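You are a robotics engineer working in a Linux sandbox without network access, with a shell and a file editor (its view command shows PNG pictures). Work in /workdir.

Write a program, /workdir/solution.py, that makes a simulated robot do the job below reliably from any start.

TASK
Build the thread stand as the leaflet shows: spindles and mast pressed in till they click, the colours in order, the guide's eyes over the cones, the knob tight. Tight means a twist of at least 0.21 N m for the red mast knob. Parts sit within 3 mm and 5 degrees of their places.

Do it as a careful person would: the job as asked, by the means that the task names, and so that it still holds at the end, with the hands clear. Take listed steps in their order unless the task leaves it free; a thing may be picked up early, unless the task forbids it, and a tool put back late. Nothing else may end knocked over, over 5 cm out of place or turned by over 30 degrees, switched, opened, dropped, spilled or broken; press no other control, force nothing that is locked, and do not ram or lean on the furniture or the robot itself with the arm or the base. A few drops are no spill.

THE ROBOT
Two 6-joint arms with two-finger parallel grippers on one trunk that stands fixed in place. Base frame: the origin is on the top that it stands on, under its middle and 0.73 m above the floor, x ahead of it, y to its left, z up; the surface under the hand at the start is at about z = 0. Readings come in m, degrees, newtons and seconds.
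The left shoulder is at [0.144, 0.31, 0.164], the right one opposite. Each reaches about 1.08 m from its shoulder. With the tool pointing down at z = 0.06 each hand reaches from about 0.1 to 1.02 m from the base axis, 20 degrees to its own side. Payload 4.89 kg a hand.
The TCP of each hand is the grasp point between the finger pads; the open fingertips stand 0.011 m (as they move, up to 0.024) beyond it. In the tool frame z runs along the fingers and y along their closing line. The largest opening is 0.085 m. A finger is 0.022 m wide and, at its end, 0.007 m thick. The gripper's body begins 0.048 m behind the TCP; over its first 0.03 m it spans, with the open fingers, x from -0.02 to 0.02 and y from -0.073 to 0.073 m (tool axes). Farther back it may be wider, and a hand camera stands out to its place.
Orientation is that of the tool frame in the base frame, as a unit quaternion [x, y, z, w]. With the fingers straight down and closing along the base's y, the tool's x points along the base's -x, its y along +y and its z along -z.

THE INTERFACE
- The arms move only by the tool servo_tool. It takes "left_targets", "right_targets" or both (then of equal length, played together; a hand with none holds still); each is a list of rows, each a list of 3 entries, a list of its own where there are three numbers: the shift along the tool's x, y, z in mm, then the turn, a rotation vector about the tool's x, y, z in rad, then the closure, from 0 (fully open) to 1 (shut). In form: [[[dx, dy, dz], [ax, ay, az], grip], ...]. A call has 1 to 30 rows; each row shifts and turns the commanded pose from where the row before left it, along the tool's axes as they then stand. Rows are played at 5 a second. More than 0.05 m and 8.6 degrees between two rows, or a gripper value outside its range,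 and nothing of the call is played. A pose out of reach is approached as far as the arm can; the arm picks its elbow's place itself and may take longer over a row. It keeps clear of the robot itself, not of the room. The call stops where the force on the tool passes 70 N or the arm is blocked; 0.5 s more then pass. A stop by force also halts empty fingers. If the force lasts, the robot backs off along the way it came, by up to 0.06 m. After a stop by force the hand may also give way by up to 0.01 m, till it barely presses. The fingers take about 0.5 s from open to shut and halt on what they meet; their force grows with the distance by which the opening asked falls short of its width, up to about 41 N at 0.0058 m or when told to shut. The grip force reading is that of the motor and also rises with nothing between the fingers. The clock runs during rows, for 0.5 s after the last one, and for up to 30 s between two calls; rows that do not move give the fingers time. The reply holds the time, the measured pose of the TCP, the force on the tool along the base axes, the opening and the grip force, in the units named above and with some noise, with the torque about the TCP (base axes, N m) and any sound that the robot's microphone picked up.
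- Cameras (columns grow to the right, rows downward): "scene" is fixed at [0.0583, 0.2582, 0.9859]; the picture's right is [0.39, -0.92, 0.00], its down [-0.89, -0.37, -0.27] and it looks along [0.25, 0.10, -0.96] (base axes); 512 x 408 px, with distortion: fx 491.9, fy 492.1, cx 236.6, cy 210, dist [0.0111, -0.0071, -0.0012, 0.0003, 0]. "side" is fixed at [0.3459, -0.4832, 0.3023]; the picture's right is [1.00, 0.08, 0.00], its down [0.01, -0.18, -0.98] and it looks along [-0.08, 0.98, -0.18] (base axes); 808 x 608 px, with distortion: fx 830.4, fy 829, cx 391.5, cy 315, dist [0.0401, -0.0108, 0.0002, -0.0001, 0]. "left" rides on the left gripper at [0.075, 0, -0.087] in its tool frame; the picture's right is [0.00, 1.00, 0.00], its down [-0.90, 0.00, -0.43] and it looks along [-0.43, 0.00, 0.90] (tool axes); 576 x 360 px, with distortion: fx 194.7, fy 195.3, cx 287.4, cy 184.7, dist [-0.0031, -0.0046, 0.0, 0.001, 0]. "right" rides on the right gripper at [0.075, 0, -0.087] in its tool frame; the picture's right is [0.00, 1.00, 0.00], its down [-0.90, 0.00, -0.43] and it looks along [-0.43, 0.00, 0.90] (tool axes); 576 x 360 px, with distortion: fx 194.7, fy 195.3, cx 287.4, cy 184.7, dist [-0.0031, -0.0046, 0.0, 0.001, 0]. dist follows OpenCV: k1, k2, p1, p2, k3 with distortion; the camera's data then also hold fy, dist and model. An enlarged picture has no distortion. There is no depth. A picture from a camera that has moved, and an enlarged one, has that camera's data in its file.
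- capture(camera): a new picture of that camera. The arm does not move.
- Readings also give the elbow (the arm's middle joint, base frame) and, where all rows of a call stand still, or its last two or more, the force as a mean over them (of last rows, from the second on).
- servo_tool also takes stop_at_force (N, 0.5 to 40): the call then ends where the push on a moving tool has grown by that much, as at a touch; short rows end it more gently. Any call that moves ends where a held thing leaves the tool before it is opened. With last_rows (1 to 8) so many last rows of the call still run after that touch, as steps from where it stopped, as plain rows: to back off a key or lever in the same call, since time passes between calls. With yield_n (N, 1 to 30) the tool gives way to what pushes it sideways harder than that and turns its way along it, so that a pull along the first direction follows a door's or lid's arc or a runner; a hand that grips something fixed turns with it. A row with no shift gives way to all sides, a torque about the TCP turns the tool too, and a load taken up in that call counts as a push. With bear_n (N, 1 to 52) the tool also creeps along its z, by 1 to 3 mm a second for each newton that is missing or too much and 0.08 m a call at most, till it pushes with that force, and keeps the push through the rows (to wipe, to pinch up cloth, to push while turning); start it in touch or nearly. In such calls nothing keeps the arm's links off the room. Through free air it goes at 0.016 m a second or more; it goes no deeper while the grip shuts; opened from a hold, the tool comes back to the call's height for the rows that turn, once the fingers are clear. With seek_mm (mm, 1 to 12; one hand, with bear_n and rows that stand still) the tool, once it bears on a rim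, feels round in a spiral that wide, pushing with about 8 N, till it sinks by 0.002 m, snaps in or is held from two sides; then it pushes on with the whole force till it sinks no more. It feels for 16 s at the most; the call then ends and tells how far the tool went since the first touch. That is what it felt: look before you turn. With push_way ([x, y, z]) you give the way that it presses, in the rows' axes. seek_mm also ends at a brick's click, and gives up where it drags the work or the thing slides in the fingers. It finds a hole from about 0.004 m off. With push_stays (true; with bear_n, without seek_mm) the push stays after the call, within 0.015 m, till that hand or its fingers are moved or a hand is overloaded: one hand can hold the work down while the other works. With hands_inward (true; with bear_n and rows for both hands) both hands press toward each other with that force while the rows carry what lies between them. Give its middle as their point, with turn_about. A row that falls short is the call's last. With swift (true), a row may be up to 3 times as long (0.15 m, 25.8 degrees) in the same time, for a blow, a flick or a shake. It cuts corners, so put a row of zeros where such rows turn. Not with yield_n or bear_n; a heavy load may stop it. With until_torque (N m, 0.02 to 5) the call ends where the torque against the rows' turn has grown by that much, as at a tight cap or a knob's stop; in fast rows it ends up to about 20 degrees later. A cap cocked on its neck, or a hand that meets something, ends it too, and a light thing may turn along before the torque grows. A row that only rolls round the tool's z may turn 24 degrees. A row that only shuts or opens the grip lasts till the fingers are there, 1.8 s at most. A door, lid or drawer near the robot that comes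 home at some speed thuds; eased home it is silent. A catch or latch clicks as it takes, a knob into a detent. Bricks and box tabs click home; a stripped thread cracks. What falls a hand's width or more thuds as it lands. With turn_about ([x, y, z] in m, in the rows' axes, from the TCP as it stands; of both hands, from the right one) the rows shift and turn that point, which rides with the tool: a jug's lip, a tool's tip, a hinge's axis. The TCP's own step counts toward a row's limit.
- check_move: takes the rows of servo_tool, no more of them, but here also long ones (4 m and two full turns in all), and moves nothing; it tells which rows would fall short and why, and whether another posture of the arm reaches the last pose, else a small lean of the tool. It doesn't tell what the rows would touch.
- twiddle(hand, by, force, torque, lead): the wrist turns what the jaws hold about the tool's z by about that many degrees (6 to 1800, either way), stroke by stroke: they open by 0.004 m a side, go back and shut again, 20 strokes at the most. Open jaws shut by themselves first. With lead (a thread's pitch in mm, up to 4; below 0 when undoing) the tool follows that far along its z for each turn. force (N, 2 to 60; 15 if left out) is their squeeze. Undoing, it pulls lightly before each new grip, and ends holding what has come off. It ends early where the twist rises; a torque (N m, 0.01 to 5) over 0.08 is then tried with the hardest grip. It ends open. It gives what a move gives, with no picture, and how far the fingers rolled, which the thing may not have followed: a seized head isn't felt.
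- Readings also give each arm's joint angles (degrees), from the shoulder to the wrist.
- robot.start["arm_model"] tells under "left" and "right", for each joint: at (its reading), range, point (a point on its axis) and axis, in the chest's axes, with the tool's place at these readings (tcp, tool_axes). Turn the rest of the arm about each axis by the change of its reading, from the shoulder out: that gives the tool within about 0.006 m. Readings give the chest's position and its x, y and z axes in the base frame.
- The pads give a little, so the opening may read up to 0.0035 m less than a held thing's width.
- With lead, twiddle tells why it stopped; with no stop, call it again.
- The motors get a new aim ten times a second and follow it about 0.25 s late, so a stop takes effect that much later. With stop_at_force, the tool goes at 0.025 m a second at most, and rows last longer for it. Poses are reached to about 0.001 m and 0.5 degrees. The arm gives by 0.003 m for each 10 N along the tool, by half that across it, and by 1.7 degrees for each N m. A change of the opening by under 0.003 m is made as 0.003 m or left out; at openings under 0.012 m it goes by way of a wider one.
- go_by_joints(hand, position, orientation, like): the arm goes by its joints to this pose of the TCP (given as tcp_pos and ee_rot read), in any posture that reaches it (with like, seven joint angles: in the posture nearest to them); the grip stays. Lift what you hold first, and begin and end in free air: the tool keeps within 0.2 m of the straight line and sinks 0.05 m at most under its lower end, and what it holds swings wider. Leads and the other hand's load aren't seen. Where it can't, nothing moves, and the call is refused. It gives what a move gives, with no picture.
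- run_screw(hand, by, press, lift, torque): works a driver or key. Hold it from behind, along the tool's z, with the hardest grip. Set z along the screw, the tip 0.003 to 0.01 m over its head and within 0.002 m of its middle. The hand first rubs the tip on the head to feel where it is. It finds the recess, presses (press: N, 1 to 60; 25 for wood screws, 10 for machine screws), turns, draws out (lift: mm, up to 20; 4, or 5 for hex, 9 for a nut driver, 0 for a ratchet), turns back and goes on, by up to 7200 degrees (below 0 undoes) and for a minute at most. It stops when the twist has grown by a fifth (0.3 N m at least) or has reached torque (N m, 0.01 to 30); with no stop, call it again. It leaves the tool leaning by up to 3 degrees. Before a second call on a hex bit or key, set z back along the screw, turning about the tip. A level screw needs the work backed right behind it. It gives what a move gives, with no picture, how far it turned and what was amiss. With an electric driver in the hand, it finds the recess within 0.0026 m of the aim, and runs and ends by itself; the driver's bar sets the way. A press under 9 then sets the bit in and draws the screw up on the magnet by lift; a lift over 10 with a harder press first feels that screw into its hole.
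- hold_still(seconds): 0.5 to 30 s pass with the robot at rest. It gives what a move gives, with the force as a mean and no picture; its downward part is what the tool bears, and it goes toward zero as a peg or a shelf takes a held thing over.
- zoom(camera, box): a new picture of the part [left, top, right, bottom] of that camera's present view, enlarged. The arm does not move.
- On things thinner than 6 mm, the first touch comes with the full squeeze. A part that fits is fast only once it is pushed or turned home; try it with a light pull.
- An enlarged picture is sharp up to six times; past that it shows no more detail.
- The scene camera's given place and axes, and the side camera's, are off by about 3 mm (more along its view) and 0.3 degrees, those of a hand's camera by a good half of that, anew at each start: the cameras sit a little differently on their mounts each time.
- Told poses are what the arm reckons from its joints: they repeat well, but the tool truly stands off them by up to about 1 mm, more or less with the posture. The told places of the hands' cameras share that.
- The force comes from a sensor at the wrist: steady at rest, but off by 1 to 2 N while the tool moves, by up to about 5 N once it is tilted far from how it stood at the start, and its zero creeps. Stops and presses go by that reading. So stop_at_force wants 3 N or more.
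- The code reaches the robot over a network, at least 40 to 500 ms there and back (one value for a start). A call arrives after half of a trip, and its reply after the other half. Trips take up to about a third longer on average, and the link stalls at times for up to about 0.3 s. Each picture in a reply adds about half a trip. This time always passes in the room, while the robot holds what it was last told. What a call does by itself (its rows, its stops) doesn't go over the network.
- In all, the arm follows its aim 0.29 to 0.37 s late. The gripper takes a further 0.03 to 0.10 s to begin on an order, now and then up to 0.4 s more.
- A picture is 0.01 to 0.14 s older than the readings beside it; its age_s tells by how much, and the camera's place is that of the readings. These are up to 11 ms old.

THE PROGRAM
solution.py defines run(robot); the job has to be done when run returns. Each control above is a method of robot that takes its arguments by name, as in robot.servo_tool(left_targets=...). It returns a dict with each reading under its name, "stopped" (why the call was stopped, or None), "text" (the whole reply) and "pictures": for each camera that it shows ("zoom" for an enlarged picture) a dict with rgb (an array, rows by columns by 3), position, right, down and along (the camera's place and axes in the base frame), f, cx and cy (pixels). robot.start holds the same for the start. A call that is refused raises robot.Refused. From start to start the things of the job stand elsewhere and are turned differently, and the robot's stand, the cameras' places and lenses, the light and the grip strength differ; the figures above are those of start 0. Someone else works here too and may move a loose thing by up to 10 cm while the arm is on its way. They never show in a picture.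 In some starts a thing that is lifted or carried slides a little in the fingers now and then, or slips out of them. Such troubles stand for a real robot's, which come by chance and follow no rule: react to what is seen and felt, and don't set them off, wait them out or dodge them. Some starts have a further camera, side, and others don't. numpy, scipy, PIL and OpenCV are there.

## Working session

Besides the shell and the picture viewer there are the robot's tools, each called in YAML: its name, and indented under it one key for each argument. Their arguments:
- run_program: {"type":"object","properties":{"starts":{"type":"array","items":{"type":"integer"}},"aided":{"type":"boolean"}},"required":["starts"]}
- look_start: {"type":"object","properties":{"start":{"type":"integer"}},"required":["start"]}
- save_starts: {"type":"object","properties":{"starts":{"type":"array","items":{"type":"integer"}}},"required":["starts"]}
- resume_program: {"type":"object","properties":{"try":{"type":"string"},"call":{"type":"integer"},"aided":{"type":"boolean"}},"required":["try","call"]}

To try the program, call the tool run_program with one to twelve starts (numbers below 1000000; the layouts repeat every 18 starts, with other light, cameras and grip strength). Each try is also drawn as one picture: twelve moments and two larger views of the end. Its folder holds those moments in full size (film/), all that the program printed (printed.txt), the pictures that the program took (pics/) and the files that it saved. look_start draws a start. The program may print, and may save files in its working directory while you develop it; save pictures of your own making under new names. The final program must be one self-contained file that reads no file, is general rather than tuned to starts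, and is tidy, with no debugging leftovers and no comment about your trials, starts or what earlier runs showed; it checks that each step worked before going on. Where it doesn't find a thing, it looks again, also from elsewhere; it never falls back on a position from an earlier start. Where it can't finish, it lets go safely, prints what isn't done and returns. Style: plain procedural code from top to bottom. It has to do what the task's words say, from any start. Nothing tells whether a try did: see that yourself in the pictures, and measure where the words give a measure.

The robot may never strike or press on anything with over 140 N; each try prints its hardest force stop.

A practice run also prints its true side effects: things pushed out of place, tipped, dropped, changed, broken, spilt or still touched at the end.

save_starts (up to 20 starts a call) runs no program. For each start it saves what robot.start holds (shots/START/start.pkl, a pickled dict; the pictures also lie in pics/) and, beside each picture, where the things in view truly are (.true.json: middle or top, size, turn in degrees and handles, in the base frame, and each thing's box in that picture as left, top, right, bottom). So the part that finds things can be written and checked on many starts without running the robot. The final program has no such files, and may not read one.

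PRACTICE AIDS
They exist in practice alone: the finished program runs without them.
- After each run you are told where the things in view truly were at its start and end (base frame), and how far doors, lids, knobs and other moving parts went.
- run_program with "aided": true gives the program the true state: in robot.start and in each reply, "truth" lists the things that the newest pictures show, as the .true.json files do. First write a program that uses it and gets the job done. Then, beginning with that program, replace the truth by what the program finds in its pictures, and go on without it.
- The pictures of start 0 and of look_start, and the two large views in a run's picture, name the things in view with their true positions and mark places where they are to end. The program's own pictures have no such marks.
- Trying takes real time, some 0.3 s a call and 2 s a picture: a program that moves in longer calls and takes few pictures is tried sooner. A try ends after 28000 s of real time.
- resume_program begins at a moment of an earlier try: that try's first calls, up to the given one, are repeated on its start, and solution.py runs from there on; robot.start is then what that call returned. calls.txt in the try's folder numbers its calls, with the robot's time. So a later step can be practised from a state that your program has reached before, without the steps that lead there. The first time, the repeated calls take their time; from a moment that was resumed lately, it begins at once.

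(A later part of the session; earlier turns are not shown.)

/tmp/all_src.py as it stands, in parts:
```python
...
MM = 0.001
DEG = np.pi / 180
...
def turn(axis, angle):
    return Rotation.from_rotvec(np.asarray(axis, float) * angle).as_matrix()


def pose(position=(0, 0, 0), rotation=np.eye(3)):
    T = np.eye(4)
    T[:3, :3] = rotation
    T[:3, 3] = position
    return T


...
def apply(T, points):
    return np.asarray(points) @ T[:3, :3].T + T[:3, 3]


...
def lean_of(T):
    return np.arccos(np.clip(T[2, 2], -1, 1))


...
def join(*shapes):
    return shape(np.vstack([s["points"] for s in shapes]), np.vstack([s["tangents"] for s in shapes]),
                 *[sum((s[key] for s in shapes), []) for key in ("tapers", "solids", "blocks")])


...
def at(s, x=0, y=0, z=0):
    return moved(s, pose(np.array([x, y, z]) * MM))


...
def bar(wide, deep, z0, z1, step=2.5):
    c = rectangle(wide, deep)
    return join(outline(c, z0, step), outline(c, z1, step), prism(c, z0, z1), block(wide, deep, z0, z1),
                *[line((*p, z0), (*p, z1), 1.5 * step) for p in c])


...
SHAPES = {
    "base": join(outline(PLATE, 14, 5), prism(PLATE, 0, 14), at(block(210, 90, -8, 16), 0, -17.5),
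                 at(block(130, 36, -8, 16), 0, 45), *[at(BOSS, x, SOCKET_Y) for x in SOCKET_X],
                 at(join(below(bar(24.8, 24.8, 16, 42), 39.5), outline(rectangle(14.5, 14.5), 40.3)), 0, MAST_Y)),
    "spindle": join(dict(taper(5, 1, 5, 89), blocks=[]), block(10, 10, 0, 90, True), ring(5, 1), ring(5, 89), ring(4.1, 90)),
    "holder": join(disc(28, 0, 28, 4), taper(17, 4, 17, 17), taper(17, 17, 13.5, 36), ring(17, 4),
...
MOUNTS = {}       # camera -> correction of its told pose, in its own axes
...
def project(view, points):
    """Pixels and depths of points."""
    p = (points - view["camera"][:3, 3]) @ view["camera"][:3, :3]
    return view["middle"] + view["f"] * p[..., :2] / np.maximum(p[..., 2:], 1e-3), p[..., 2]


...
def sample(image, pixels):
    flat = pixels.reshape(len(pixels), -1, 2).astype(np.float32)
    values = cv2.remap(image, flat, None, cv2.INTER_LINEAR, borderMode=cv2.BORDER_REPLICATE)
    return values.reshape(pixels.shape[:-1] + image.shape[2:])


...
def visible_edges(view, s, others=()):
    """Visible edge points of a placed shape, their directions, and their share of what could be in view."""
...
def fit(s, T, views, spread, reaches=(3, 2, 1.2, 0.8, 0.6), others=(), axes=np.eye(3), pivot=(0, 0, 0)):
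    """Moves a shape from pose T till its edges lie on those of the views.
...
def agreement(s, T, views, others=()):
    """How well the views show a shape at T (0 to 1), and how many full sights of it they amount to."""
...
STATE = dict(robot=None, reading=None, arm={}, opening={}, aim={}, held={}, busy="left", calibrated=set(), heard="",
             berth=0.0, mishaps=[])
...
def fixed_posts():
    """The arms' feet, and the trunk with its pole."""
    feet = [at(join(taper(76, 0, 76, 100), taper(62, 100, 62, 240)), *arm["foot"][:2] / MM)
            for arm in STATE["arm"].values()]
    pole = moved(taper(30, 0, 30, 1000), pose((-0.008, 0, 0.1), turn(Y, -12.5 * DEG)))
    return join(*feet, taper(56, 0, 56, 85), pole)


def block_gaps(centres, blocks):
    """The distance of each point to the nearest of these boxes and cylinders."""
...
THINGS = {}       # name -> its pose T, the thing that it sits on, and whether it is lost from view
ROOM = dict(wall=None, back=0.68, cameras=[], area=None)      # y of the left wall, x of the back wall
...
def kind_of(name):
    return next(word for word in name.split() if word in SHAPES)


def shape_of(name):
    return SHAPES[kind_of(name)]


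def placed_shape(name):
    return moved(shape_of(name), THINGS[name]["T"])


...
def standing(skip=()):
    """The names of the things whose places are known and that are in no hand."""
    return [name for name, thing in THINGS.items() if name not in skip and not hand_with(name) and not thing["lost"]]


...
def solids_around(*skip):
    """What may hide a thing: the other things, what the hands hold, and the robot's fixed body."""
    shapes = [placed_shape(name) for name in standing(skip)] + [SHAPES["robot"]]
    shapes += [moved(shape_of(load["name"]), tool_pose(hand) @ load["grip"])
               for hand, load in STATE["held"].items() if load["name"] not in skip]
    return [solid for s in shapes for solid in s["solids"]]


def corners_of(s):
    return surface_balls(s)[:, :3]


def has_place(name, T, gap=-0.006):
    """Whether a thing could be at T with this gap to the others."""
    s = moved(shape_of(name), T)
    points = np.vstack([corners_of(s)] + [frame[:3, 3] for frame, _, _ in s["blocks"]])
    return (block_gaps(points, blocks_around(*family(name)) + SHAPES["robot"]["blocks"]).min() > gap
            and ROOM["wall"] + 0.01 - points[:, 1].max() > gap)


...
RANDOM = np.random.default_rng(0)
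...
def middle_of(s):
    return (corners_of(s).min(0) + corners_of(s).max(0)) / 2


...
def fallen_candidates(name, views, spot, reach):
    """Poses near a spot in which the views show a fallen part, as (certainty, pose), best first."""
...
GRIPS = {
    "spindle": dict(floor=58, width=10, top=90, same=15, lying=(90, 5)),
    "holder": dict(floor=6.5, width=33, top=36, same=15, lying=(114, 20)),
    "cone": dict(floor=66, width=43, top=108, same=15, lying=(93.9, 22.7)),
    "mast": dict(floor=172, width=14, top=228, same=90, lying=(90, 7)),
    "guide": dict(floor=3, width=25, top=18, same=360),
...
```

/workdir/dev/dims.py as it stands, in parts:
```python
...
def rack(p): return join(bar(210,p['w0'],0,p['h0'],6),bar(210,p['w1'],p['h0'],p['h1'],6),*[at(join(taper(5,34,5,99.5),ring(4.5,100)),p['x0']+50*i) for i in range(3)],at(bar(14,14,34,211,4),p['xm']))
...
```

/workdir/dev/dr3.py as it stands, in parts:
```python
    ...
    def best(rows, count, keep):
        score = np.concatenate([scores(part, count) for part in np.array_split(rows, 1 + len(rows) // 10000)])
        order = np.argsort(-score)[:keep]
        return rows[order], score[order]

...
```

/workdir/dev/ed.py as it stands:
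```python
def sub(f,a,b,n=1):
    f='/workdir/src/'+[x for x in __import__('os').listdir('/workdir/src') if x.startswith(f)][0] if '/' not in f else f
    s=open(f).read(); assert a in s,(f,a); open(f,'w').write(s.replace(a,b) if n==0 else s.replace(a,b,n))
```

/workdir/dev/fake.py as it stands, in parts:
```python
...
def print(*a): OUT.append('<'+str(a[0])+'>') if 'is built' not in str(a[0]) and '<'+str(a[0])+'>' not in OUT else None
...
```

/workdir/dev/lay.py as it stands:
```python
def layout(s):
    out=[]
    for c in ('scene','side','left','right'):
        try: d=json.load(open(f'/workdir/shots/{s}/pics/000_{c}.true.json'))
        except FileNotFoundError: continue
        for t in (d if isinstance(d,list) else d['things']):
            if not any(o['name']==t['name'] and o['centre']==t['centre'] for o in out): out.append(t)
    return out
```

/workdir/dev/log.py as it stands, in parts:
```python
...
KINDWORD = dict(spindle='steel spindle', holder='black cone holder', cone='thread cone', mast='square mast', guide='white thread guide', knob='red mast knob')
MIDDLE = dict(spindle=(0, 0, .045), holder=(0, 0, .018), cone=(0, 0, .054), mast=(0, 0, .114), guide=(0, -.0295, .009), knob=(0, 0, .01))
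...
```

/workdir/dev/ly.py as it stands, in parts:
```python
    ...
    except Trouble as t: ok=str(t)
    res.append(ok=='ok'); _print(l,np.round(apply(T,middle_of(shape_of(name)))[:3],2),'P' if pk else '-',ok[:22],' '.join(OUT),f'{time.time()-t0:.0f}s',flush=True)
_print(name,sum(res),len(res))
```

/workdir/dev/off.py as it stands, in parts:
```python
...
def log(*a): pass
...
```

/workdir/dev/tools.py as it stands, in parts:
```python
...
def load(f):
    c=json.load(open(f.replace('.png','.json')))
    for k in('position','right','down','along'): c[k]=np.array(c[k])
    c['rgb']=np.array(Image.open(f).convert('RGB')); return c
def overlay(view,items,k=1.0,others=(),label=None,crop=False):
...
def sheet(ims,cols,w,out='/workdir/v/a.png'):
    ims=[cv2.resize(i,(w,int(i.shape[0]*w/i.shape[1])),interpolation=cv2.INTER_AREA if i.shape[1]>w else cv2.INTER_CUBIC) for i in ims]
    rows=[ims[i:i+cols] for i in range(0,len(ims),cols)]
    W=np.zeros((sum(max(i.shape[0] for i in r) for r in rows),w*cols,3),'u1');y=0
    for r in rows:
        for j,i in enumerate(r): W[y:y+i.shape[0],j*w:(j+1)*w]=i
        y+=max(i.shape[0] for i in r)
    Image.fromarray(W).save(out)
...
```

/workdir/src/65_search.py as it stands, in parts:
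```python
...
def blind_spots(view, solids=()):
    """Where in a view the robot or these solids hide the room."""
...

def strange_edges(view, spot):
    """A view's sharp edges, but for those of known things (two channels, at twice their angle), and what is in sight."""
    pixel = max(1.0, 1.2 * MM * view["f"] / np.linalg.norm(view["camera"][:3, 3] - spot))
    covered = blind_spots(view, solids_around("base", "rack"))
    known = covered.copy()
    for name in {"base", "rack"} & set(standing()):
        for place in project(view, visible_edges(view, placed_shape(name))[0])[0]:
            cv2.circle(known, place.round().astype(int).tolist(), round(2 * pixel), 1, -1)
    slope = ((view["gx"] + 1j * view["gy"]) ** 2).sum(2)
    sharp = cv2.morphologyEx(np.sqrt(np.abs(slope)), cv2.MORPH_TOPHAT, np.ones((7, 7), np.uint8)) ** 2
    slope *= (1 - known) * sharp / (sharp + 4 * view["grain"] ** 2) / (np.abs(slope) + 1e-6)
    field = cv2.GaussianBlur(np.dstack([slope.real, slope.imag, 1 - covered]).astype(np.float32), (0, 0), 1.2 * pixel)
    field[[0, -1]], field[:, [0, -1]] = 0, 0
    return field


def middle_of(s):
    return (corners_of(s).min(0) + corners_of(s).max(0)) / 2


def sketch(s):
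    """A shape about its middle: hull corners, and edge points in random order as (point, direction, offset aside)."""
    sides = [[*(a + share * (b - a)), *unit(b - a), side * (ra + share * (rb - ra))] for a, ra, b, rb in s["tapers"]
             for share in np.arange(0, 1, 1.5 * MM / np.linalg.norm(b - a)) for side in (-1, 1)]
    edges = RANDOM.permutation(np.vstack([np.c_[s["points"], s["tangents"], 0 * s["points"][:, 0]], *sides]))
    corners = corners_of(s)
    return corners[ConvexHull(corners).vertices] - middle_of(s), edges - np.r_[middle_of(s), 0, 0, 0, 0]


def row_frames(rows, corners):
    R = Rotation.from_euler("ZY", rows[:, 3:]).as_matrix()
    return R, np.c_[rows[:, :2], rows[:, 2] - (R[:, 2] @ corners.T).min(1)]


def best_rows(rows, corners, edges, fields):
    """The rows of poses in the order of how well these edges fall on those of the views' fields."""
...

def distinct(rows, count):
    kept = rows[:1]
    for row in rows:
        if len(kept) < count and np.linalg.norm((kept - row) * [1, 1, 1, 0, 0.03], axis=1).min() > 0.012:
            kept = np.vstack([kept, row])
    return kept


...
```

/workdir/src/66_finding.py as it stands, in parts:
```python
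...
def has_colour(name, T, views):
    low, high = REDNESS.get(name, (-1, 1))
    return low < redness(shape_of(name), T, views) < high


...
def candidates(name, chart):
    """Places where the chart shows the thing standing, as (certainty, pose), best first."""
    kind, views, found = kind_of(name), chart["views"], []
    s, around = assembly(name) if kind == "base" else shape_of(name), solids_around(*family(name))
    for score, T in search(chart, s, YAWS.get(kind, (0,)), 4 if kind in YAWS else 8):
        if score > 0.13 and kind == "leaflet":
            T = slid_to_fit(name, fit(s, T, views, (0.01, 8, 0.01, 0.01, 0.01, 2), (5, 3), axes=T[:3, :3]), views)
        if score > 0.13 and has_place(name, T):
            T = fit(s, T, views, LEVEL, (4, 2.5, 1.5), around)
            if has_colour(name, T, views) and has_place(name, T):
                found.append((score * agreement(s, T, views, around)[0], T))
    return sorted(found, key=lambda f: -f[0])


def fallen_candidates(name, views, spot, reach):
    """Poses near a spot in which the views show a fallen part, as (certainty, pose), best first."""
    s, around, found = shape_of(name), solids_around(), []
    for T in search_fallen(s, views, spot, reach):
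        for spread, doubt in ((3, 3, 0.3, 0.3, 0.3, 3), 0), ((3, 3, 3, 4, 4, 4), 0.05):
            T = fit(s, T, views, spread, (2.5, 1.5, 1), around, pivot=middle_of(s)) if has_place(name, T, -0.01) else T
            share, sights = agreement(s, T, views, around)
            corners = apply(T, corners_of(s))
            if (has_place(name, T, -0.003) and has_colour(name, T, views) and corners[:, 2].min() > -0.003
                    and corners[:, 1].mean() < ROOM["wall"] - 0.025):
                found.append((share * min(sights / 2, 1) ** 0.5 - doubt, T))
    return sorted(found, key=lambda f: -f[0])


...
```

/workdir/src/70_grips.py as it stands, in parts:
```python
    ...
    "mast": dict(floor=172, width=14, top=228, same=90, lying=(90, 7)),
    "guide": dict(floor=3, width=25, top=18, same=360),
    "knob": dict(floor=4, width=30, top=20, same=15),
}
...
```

```bash
cd /workdir && sed -n 20,60p dev/tools.py && cat > dev/fa.py <<'E'
exec(open('/workdir/dev/off.py').read())
exec(open('/workdir/dev/log.py').read().split("KINDWORD =")[1].join(["KINDWORD =",""]).split("def log_held")[0])
def cases(run):
    out=[]
    for fn in sorted(glob.glob(f'/workdir/runs/{run}*/fallen.pkl')):
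        with open(fn,'rb') as f:
            while True:
                try: out.append(dict(pickle.load(f),run=fn.split('/')[-2]))
                except EOFError: break
    return out
def wake(v):
    v=dict(v); im=v['image']=v['image'].astype('f4'); v['gx'],v['gy']=cv2.Scharr(im,-1,1,0)/32,cv2.Scharr(im,-1,0,1)/32; return v
def enter(c):
    THINGS.clear(); THINGS.update({k:dict(v) for k,v in c['things'].items()}); ROOM.update(c['room']); MOUNTS.update(c['mounts']); STATE.update(arm=c['arm'],held={})
    SHAPES.update(posts=fixed_posts(), plate=at(bar(196, 60, 80, 110), -23)); SHAPES["robot"] = join(SHAPES["posts"], SHAPES["plate"])
def true_of(c):
    k=kind_of(c['name']); m=apply(c['T'],MIDDLE[k]); ts=[t for t in c['truth'] if KINDWORD[k] in t['name']]
    t=min(ts,key=lambda t:np.linalg.norm(t['centre']-m)) if ts else None
    return t if t and np.linalg.norm(t['centre']-m)<.04 else None
if sys.argv[0].endswith('fa.py'):
    C=cases(sys.argv[1]); ims=[]
    if len(sys.argv)==2:
        for i,c in enumerate(C): t=true_of(c); print(i,c['run'][-2:],c['name'][:4],''.join(v['name'][0] for v in c['close']),t and (t['centre'],t['tilt']),end=' | ')
    for i in map(int,sys.argv[2:]):
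        c=C[i]; enter(c); V=[wake(v) for v in c['close']]; f=fallen_candidates(c['name'],V,apply(c['T'],middle_of(shape_of(c['name']))),.035)
        ims+=[overlay(v,[(shape_of(c['name']),f[0][1])],1,solids_around(),f'{i} {v["name"]} {f[0][0]:.2f}') for v in V]
    if ims: sheet(ims,3,520)
E
python dev/fa.py 026
```

```text
    return im
def sheet(ims,cols,w,out='/workdir/v/a.png'):
    ims=[cv2.resize(i,(w,int(i.shape[0]*w/i.shape[1])),interpolation=cv2.INTER_AREA if i.shape[1]>w else cv2.INTER_CUBIC) for i in ims]
    rows=[ims[i:i+cols] for i in range(0,len(ims),cols)]
    W=np.zeros((sum(max(i.shape[0] for i in r) for r in rows),w*cols,3),'u1');y=0
    for r in rows:
        for j,i in enumerate(r): W[y:y+i.shape[0],j*w:(j+1)*w]=i
        y+=max(i.shape[0] for i in r)
    Image.fromarray(W).save(out)
def P(x,y,z,yaw=0): return pose((x,y,z),turn(Z,yaw*DEG))
def show(T): return f"({T[0,3]*1e3:.1f},{T[1,3]*1e3:.1f},{T[2,3]*1e3:.1f}) yaw {yaw_of(T)/DEG:.1f} lean {lean_of(T)/DEG:.1f}"
def revive(v):
    v=dict(v); im=v['image'].astype('f4')+.5; v['image']=im; v['gx'],v['gy']=cv2.Scharr(im,-1,1,0)/32,cv2.Scharr(im,-1,0,1)/32; return v
0 49 spin lll ([0.401, 0.345, 0.005], 90) | 1 49 spin lll ([0.399, 0.132, 0.008], 87) | 2 49 spin lll ([0.399, 0.132, 0.008], 87) | 3 49 spin lll ([0.399, 0.132, 0.008], 87) | 4 49 spin lll ([0.399, 0.132, 0.008], 87) | 5 49 spin rrr ([0.399, 0.132, 0.008], 87) | 6 49 spin rrr ([0.399, 0.132, 0.008], 87) | 7 49 spin rrr None | 8 49 spin rrr ([0.399, 0.132, 0.008], 87) | 9 49 spin rrr ([0.399, 0.132, 0.008], 87) | 10 49 spin rrr None | 11 49 spin rrr ([0.399, 0.132, 0.008], 87) | 12 49 spin rrr None | 13 49 spin rrr ([0.399, 0.132, 0.008], 87) | 14 49 spin rrr None | 15 49 spin rrr None | 16 49 spin rrr None | 17 49 spin rrr None | 18 49 spin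 rrr None | 19 49 spin rrr None | 20 49 spin rrr None | 21 49 spin rrr None | 22 49 spin rrr None | 23 49 spin rrr ([0.399, 0.132, 0.008], 87) | 24 49 spin rrr ([0.399, 0.132, 0.008], 87) | 25 49 spin rrr ([0.399, 0.132, 0.008], 87) | 26 49 spin rrr ([0.399, 0.132, 0.008], 87) | 27 49 spin lll ([0.399, 0.132, 0.008], 87) | 28 49 spin lll ([0.399, 0.132, 0.008], 87) | 29 49 spin lll None | 30 51 spin rrr ([0.257, 0.119, 0.005], 90) | 31 51 spin rrr ([0.303, 0.302, 0.005], 90) | 32 51 spin rrr None | 33 51 spin rrr None | 34 51 spin rrr ([0.303, 0.302, 0.005], 90) | 35 51 pink rrr ([0.393, 0.151, 0.023], 94) | 36 51 pink rrr ([0.393, 0.151, 0.023], 94) | 37 51 pink rrr None | 38 51 pink rrr ([0.393, 0.151, 0.023], 94) | 39 51 pink rrr ([0.393, 0.151, 0.023], 94) | 40 51 pink rrr None | 41 51 pink rrr ([0.393, 0.151, 0.023], 94) | 42 51 pink rrr ([0.393, 0.151, 0.023], 94) | 43 51 pink rrr ([0.393, 0.151, 0.023], 94) | 44 51 pink rrr ([0.393, 0.151, 0.023], 94) | 45 51 pink rrr ([0.393, 0.151, 0.023], 94) | 46 51 pink rrr ([0.393, 0.151, 0.023], 94) | 47 51 pink rrr ([0.393, 0.151, 0.023], 94) | 48 51 pink rrr ([0.393, 0.151, 0.023], 94) | 49 51 pink rrr ([0.393, 0.151, 0.023], 94) | 50 51 pink rrr ([0.393, 0.151, 0.023], 94) | 51 51 pink rrr ([0.393, 0.151, 0.023], 94) | 52 51 pink rrr ([0.393, 0.151, 0.023], 94) | 53 51 pink rrr ([0.393, 0.151, 0.023], 94) | 54 52 spin rrr None | 55 52 spin rrr ([0.181, 0.179, 0.021], 90) | 56 52 spin rrr ([0.181, 0.179, 0.021], 90) | 57 52 spin rrr None | 58 52 spin rrr None | 59 52 spin rrr None | 60 52 spin rrr None | 61 52 spin rrr None | 62 52 spin rrr None | 63 52 spin rrr ([0.181, 0.179, 0.021], 90) | 64 52 spin rrr ([0.181, 0.179, 0.021], 90) | 65 52 spin rrr None | 66 52 spin rrr None | 67 52 spin rrr None | 68 52 spin rrr None |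 69 52 spin rrr None | 70 52 spin rrr None | 71 52 spin rrr None | 72 52 spin rrl None | 73 52 spin lll ([0.181, 0.179, 0.021], 90) | 74 52 spin lll ([0.158, 0.248, 0.017], 74) | 75 52 spin lrr None | 76 52 spin rr None | 
```

```bash
cd /workdir && python dev/fa.py 026 1 31 35 55
```

```text
(no output)
```

View /workdir/v/a.png

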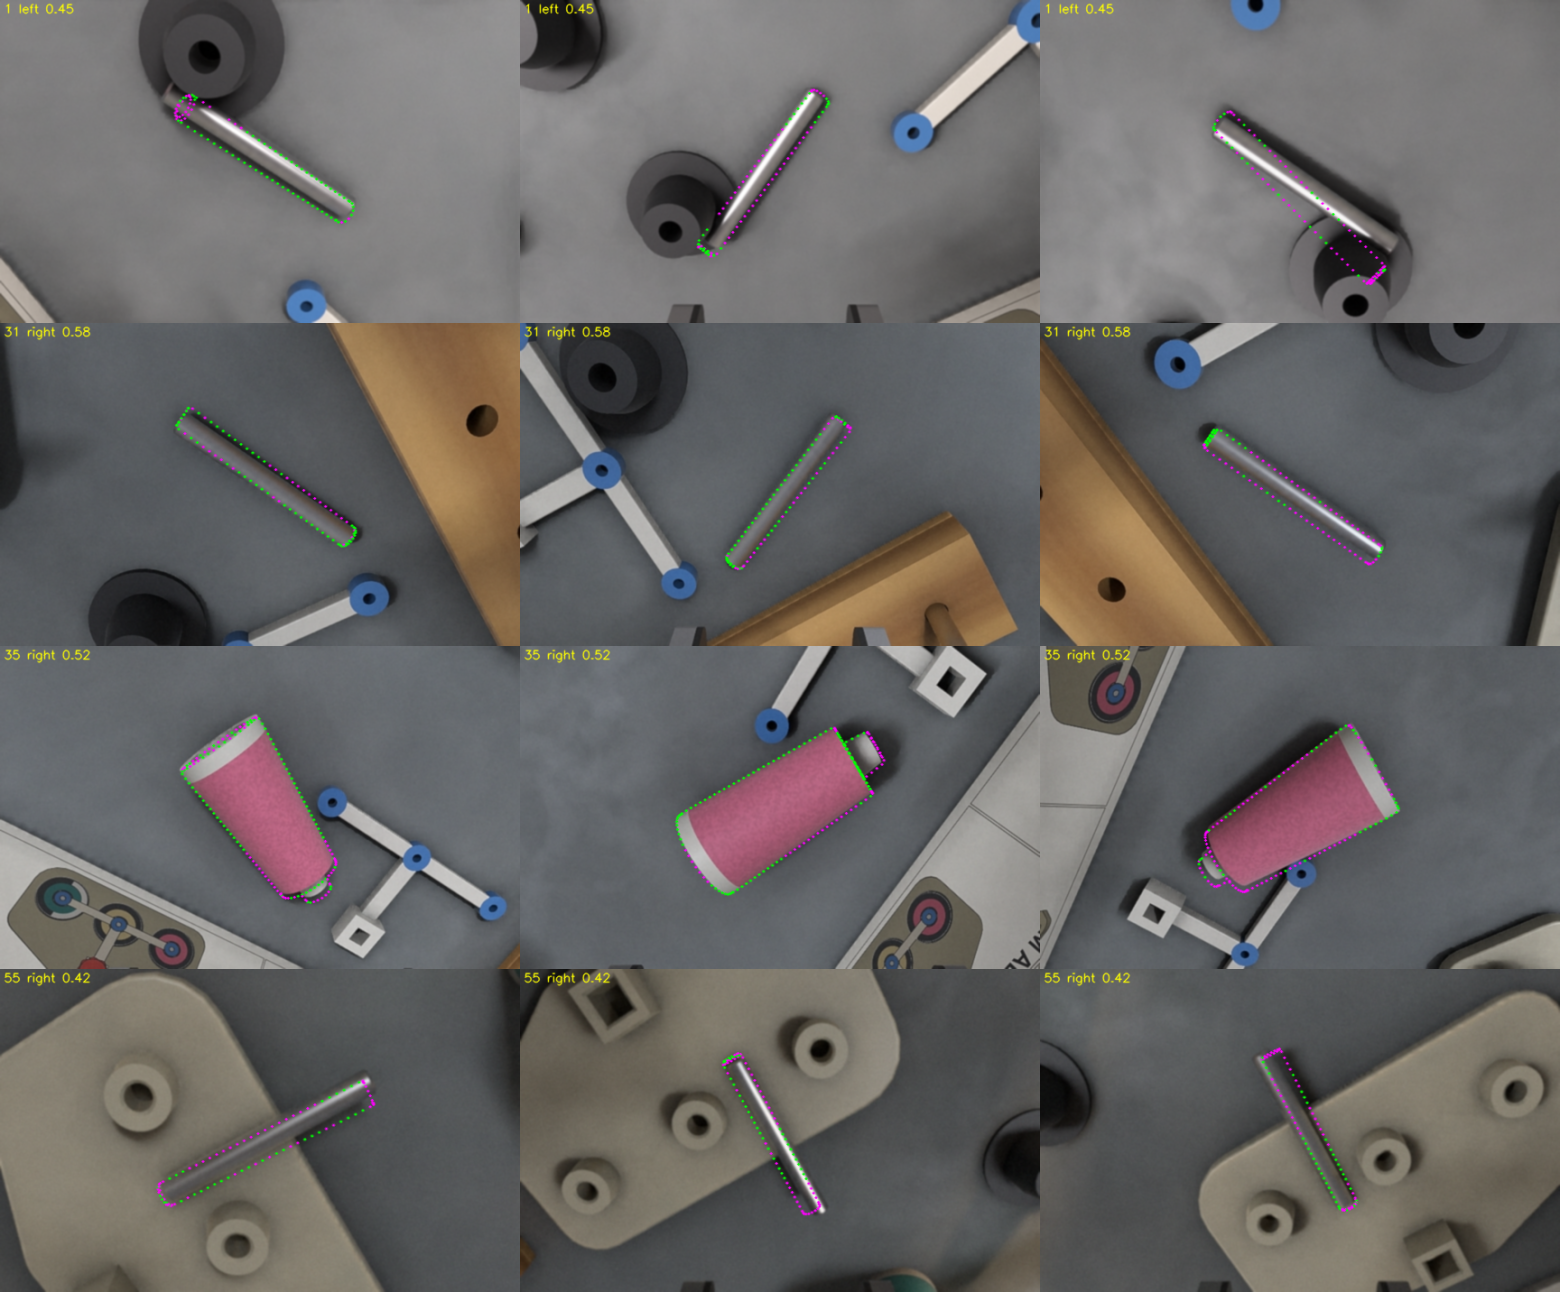

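```bash
cd /workdir && cat > dev/fa2.py <<'E'
exec(open('/workdir/dev/fa.py').read())
C=cases(sys.argv[1]); ims=[]
for i in map(int,sys.argv[2:]):
    c=C[i]; enter(c); V=[wake(v) for v in c['close']]; s=shape_of(c['name']); t=true_of(c); m=middle_of(s); ar=solids_around()
    h0=np.arctan2(c['T'][1,2],c['T'][0,2]); best=None
    for dh in range(-12,13,3):
      for fl in (0,180):
        for lean in {t['tilt'],180-t['tilt']}:
            T=pose(t['centre'],turn(Z,h0+(dh+fl)*DEG)@turn(Y,lean*DEG))@pose(-m)
            T=fit(s,T,V,(.7,.7,.3,.3,.3,3),(1.5,1,.6),ar,pivot=m); a=agreement(s,T,V,ar)[0]
            if best is None or a>best[0]: best=a,T
    T=best[1]; print(i,f'{best[0]:.2f}',[round(agreement(s,T,[v],ar)[0],2) for v in V],np.round((apply(T,m)-t['centre'])*1e3,1))
    ims+=[overlay(v,[(s,T)],1,ar,f'{i}') for v in V]
sheet(ims[:12],3,520)
E
python dev/fa2.py 026 2 31 35 55 0 30 34 56 63 73 74 3 5
```

```text
2 0.43 [np.float64(0.4), np.float64(0.44), np.float64(0.44)] [0.3 0.2 0. ]
31 0.54 [np.float64(0.74), np.float64(0.38), np.float64(0.49)] [-0.7  0.1 -0.3]
35 0.95 [np.float64(0.94), np.float64(0.99), np.float64(0.91)] [-0.1 -0.4 -0.9]
55 0.70 [np.float64(0.76), np.float64(0.57), np.float64(0.77)] [0.7 0.2 0.4]
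0 0.78 [np.float64(0.68), np.float64(0.79), np.float64(0.86)] [-0.   1.2  0.3]
30 0.72 [np.float64(0.93), np.float64(0.67), np.float64(0.56)] [-0.6 -0.9 -0.6]
34 0.57 [np.float64(0.58), np.float64(0.61), np.float64(0.52)] [-0.3  0.3 -0.3]
56 0.67 [np.float64(0.67), np.float64(0.59), np.float64(0.74)] [0.9 0.4 0.5]
63 0.71 [np.float64(0.62), np.float64(0.7), np.float64(0.81)] [0.7 0.2 0.7]
73 0.86 [np.float64(0.87), np.float64(0.86), np.float64(0.84)] [ 0.6  0.9 -0.2]
74 0.73 [np.float64(0.58), np.float64(0.8), np.float64(0.82)] [-0.   0.3 -0.3]
3 0.84 [np.float64(0.88), np.float64(0.77), np.float64(0.86)] [-0.1  0.6  0.3]
5 0.76 [np.float64(0.71), np.float64(0.86), np.float64(0.71)] [-0.2  0.2 -0. ]
```

View /workdir/v/a.png

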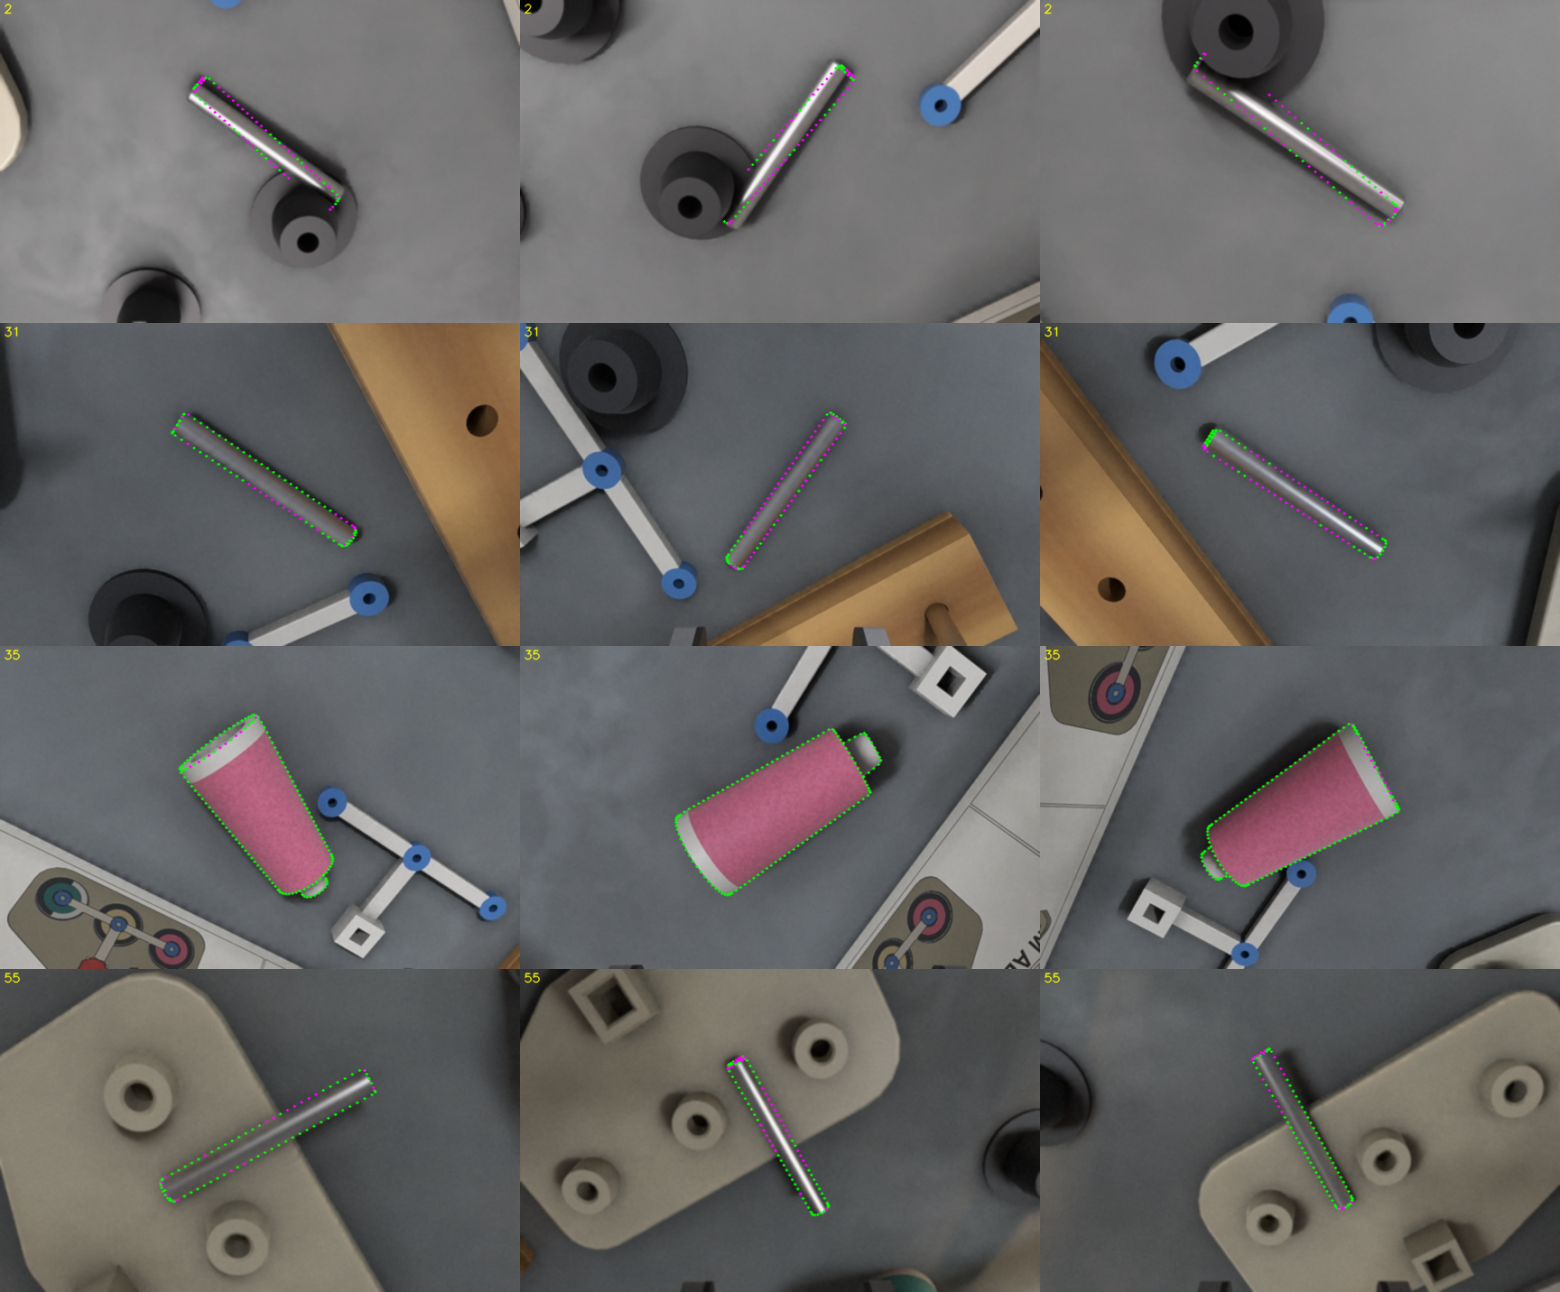

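```bash
cd /workdir && cat > /tmp/e.py <<'E'
exec(open('dev/ed.py').read())
s=open('src/65_search.py').read()
a=s.index('def strange_edges'); b=s.index('def middle_of')
s=s[:a]+'''def strange_edges(view, spot, blur):
    """A view's sharp edges, but for those of known things (two channels, at twice their angle), and what is in sight."""
    scale = view["f"] / np.linalg.norm(view["camera"][:3, 3] - spot)
    covered = blind_spots(view, solids_around("base", "rack"))
    known = covered.copy()
    for name in {"base", "rack"} & set(standing()):
        for place in project(view, visible_edges(view, placed_shape(name))[0])[0]:
            cv2.circle(known, place.round().astype(int).tolist(), round(max(2.4 * MM * scale, 2)), 1, -1)
    slope = ((view["gx"] + 1j * view["gy"]) ** 2).sum(2)
    sharp = cv2.morphologyEx(np.sqrt(np.abs(slope)), cv2.MORPH_TOPHAT, np.ones((7, 7), np.uint8)) ** 2
    slope *= (1 - known) * sharp / (sharp + 4 * view["grain"] ** 2) / (np.abs(slope) + 1e-6)
    field = np.dstack([slope.real, slope.imag, 1 - covered]).astype(np.float32)
    field = cv2.GaussianBlur(field, (0, 0), max(blur * scale, 1.2))
    field[[0, -1]], field[:, [0, -1]] = 0, 0
    return field


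'''+s[b:]
a=s.index('def distinct')
s=s[:a]+'''def distinct(rows, count, apart):
    kept = rows[:1]
    for row in rows:
        if len(kept) < count and np.linalg.norm((kept - row) * [1, 1, 1, 0, 0.03], axis=1).min() > apart:
            kept = np.vstack([kept, row])
    return kept


def search_fallen(name, views, spot, reach):
    """The likeliest poses of a part that stands, lies or leans near a spot, on the table, the base or the rack."""
    (corners, edges), flat = sketch(shape_of(name)), GRIPS[kind_of(name)]["lying"][0] * DEG
    length, n, apart = np.ptp(corners[:, 2]), 100000 + int(3e6 * reach), 0.002 + reach / 20
    rows = RANDOM.uniform([*spot[:2] - reach, 0, 0, 0], [*spot[:2] + reach, 0, 2 * np.pi, 2], (n, 5))
    for support, top in ("base", 0.016), ("rack", 0.034):
        if support in standing():
            over = block_gaps(rows[:, :3] + Z * 0.008, placed_shape(support)["blocks"]) < 0.003
            rows[over & (RANDOM.random(n) < 0.7), 2] = top
    rows[:n // 5, 4], rows[n // 5:3 * n // 5, 4] = 0, flat
    coarse, fine = ([(view, strange_edges(view, spot, blur)) for view in views] for blur in (1.4 * MM, 0.4 * MM))
    for count, keep in ((5, 60000), (20, 8000), (80, 8000)):
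        rows = best_rows(rows, corners, edges[:count], coarse)[:keep]
    for size, fields in zip((5, 4, 3, 3, 2, 2, 1, 1, 0.5), [coarse] * 3 + [fine] * 6):
        rows = np.repeat(distinct(rows, 50, apart), 100, 0)
        steps = RANDOM.normal(size=rows.shape) * RANDOM.random((len(rows), 1)) * [1, 1, 0, 2 / length, 2 / length]
        steps[:, :2] += RANDOM.normal(size=(len(rows), 1)) * 20 * length * row_frames(rows, corners)[0][:, :2, 2]
        steps[np.isin(rows[:, 4], (0, flat)) & (RANDOM.random(len(rows)) < 0.9), 4] = 0
        steps[rows[:, 4] == 0, 3] *= 20
        steps[::100] = 0
        rows = best_rows(rows + size * MM * steps, corners, edges[:160], fields)
    frames = zip(*row_frames(distinct(rows, 25, apart), corners))
    return [pose(middle, R) @ pose(-middle_of(shape_of(name))) for R, middle in frames]
'''
open('src/65_search.py','w').write(s)
s=open('src/66_finding.py').read()
a=s.index('    for T in search_fallen'); b=s.index('    return sorted',a)
s=s[:a]+'''    for T in search_fallen(name, views, spot, reach):
        if has_place(name, T, -0.004) and apply(T, middle_of(s))[1] < ROOM["wall"] - 0.025:
            T = fit(s, T, views, (1, 1, 0.3, 0.3, 0.3, 2), (0.8, 0.6), around, pivot=middle_of(s))
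            share, sights = agreement(s, T, views, around)
            if has_colour(name, T, views):
                found.append((share * min(sights / 2, 1) ** 0.5, T))
'''+s[b:]
open('src/66_finding.py','w').write(s)
sub('70','top=18, same=360','top=18, same=360, lying=(180, 9)')
sub('70','top=20, same=15','top=20, same=15, lying=(90, 15)')
E
python /tmp/e.py; cat > dev/fa3.py <<'E'
exec(open('/workdir/dev/fa.py').read())
C=cases(sys.argv[1]); wide=sys.argv[2]=='w'
for i in map(int,sys.argv[3:]):
    c=C[i]; enter(c); s=shape_of(c['name']); m=middle_of(s); t0=time.time()
    f=fallen_candidates(c['name'],[wake(v) for v in c['views']],c['spot'],.2) if wide else fallen_candidates(c['name'],[wake(v) for v in c['close']],apply(c['T'],m),.035)
    o=[]
    for a,T in f[:3 if wide else 2]:
        t=true_of(dict(c,T=T)); o.append(f'{a:.2f} '+(f"{np.round((apply(T,m)-t['centre'])*1e3).astype(int).tolist()} {min(lean_of(T)/DEG,180-lean_of(T)/DEG)-min(t['tilt'],180-t['tilt']):.0f}".replace(', ',',') if t else 'false'))
    print(i,'T' if true_of(c) else 'f',' | '.join(o),f'{time.time()-t0:.0f}s',flush=True)
E
export OMP_NUM_THREADS=1 OPENBLAS_NUM_THREADS=1; (python dev/fa3.py 026 c 0 1 2 3 5 8 30 31 34 35 36 > /tmp/f1.txt 2>&1 & python dev/fa3.py 026 c 55 56 63 73 74 7 32 33 54 57 59 60 62 37 > /tmp/f2.txt 2>&1; wait); cat /tmp/f1.txt /tmp/f2.txt
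```

```text
0 T 0.66 [1,4,-1] -0 | 0.54 [4,4,-1] -0 5s
1 T 0.55 [1,3,5] -8 | 0.53 [1,2,5] -9 5s
2 T 0.68 [-1,3,-1] 0 | 0.59 [2,3,2] -3 5s
3 T 0.60 [2,2,1] -3 | 0.53 [0,3,6] -10 5s
5 T 0.49 [3,3,-4] 3 | 0.48 [4,3,2] -4 5s
8 T 0.58 [2,2,2] -4 | 0.53 [4,3,-4] 3 5s
30 T 0.63 [1,-2,1] -2 | 0.56 [1,-2,4] -6 5s
31 T 0.56 [-1,2,1] -2 | 0.48 [-2,2,4] -6 5s
34 T 0.52 [-1,1,2] -3 | 0.49 [-1,1,3] -5 5s
35 T 0.52 [0,1,2] 4 | 0.44 [5,8,3] 4 5s
36 T 0.53 [0,1,2] 4 | 0.46 [-6,-10,5] 3 5s
55 T 0.54 [1,3,3] -5 | 0.53 [1,3,3] -4 5s
56 T 0.52 [1,3,3] -4 | 0.52 [1,3,4] -5 5s
63 T 0.59 [1,3,3] -4 | 0.56 [1,3,2] -3 5s
73 T 0.62 [3,3,-1] -0 | 0.41 false 4s
74 T 0.53 [-1,3,1] -1 | 0.51 [-2,3,1] -1 5s
7 f 0.83 [0,0,1] -2 | 0.58 [-2,4,1] -3 5s
32 f 0.59 false | 0.53 false 5s
33 f 0.36 false | 0.35 false 5s
54 f 0.36 false | 0.35 false 5s
57 f 0.38 false | 0.38 false 5s
59 f 0.43 false | 0.38 false 5s
60 f 0.37 false | 0.37 false 5s
62 f 0.43 false | 0.43 false 5s
37 f 0.59 [0,1,3] 4 | 0.54 [-1,-3,3] 4 5s
```

```bash
cd /workdir && cat > /tmp/e.py <<'E'
exec(open('dev/ed.py').read())
sub('65','''    return (corners_of(s).min(0) + corners_of(s).max(0)) / 2''','''    return (s["points"].min(0) + s["points"].max(0)) / 2''')
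sub('65','''    corners = corners_of(s)
    return corners[ConvexHull(corners).vertices] - middle_of(s), edges''','''    return s["points"][ConvexHull(s["points"]).vertices] - middle_of(s), edges''')
E
python /tmp/e.py; cat > /tmp/t.py <<'E'
exec(open('/workdir/dev/fa.py').read())
C=cases('026'); ims=[]
for i in (3,31,55):
    c=C[i]; enter(c)
    for v in map(wake,c['close']):
        f=strange_edges(v,c['T'][:3,3],.4*MM); m=np.hypot(f[...,0],f[...,1]); im=np.dstack([m*400,m*400,m*400+(1-f[...,2])*90]).clip(0,255).astype('u1'); ims.append(im)
sheet(ims,3,500)
E
python /tmp/t.py; export OMP_NUM_THREADS=1 OPENBLAS_NUM_THREADS=1; (python dev/fa3.py 026 c 0 3 30 31 35 > /tmp/f1.txt 2>&1 & python dev/fa3.py 026 c 55 56 73 74 > /tmp/f2.txt 2>&1; wait); cat /tmp/f1.txt /tmp/f2.txt
```

```text
0 T 0.66 [0,4,-1] -0 | 0.53 [4,4,-1] -0 5s
3 T 0.54 [1,3,6] -9 | 0.52 [3,0,3] -4 5s
30 T 0.65 [1,-1,1] -2 | 0.59 [-1,-4,3] -4 5s
31 T 0.57 [-1,2,1] -2 | 0.46 [-1,3,9] -12 5s
35 T 0.94 [0,0,-1] 0 | 0.53 [1,2,-1] 0 5s
55 T 0.56 [1,3,3] -4 | 0.53 [0,3,3] -4 5s
56 T 0.55 [2,3,3] -4 | 0.53 [-1,3,3] -4 5s
73 T 0.62 [4,3,0] -0 | 0.55 [6,3,1] -22 4s
74 T 0.50 [-3,3,1] -2 | 0.50 [1,3,6] -9 5s
```

View /workdir/v/a.png

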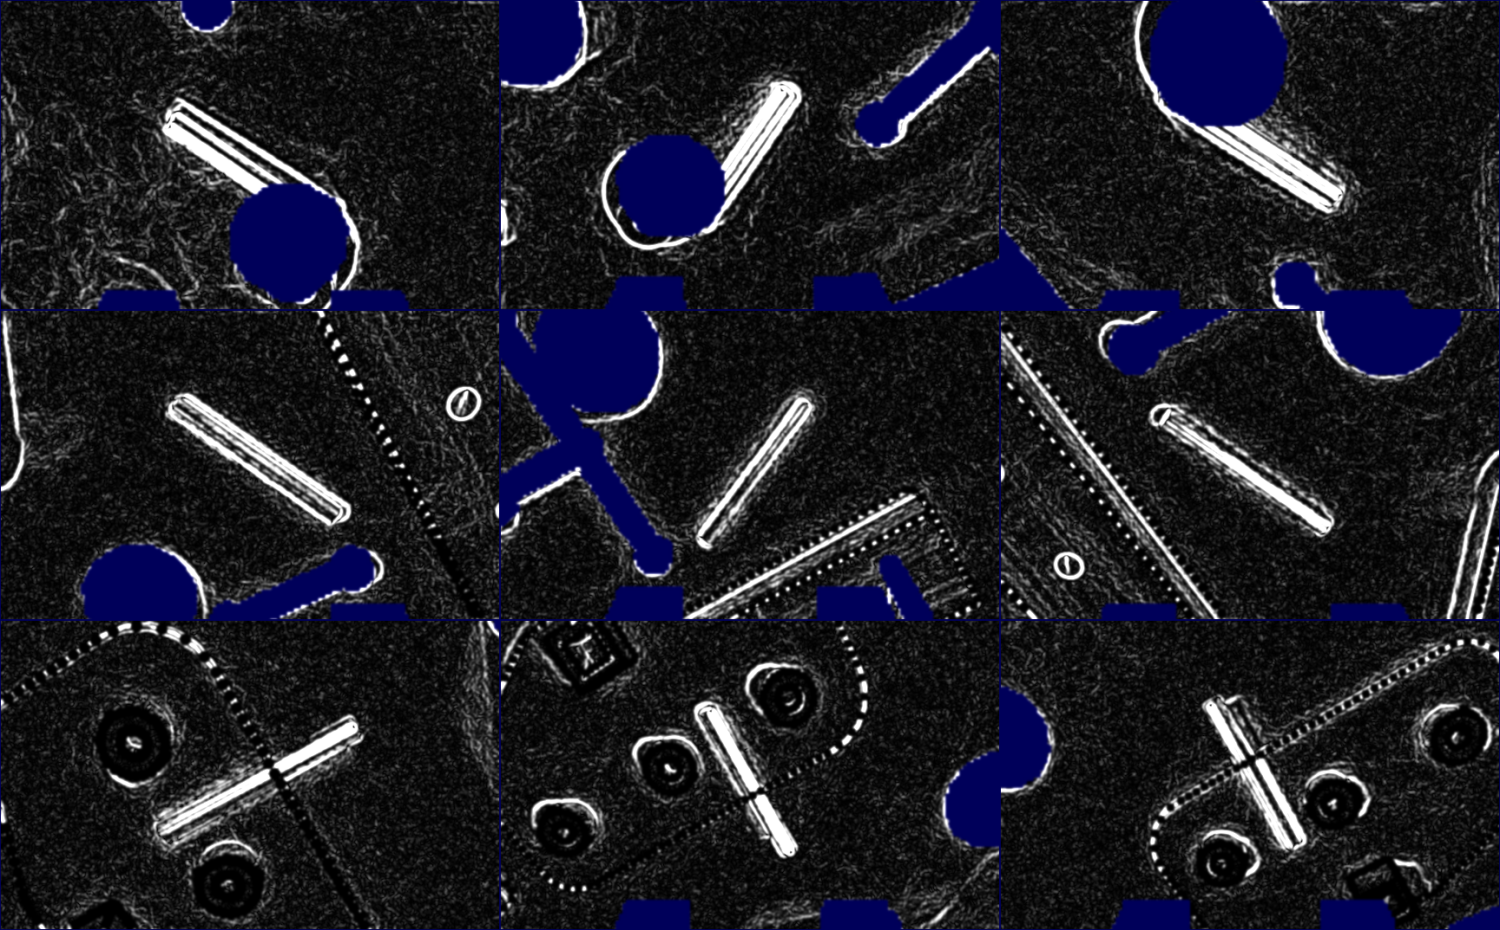

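```bash
cd /workdir && cat > /tmp/e.py <<'E'
exec(open('dev/ed.py').read())
sub('65','''    slope *= (1 - known) * sharp / (sharp + 4 * view["grain"] ** 2) / (np.abs(slope) + 1e-6)
''','''    pixels, across = np.dstack(np.meshgrid(*map(np.arange, view["size"]))), np.exp(0.5j * np.angle(slope))
    beside = np.maximum(*[sample(np.abs(slope), pixels + side * np.dstack([across.real, across.imag])) for side in (-1, 1)])
    slope = across ** 2 * (np.abs(slope) >= beside) * (1 - known) * sharp / (sharp + 4 * view["grain"] ** 2)
''')
sub('65','round(max(2.4 * MM * scale, 2))','round(max(2.8 * MM * scale, 2))')
E
python /tmp/e.py;  export OMP_NUM_THREADS=1 OPENBLAS_NUM_THREADS=1; (python dev/fa3.py 026 c 0 1 2 3 5 8 30 31 34 35 > /tmp/f1.txt 2>&1 & python dev/fa3.py 026 c 55 56 63 73 74 32 33 59 62 > /tmp/f2.txt 2>&1; wait); cat /tmp/f1.txt /tmp/f2.txt
```

```text
0 T 0.65 [0,4,-1] -0 | 0.61 [-2,1,1] -1 5s
1 T 0.86 [0,0,0] -1 | 0.71 [-1,3,0] -1 5s
2 T 0.88 [0,0,1] -1 | 0.67 [-1,4,0] -1 5s
3 T 0.80 [0,0,1] -2 | 0.69 [1,0,-2] 1 5s
5 T 0.74 [0,0,0] -1 | 0.70 [0,0,1] -2 5s
8 T 0.77 [0,0,1] -2 | 0.62 [0,1,0] -1 5s
30 T 0.64 [1,-2,3] -4 | 0.60 [1,-1,3] -4 5s
31 T 0.62 [0,-2,1] -1 | 0.59 [-1,1,3] -4 5s
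34 T 0.61 [-1,1,0] -0 | 0.50 [0,2,6] -7 5s
35 T 0.94 [0,0,-1] 0 | 0.55 [1,2,-1] 0 5s
55 T 0.68 [1,0,1] -2 | 0.55 [1,3,3] -4 5s
56 T 0.63 [2,0,2] -2 | 0.56 [-1,3,4] -5 5s
63 T 0.70 [0,0,1] -1 | 0.56 [1,3,4] -5 5s
73 T 0.81 [1,1,0] -0 | 0.72 [4,1,0] -0 5s
74 T 0.79 [-1,0,-1] 1 | 0.79 [0,1,-1] 1 5s
32 f 0.39 false | 0.39 false 5s
33 f 0.32 false | 0.31 false 5s
59 f 0.47 false | 0.37 false 5s
62 f 0.45 false | 0.43 false 5s
```

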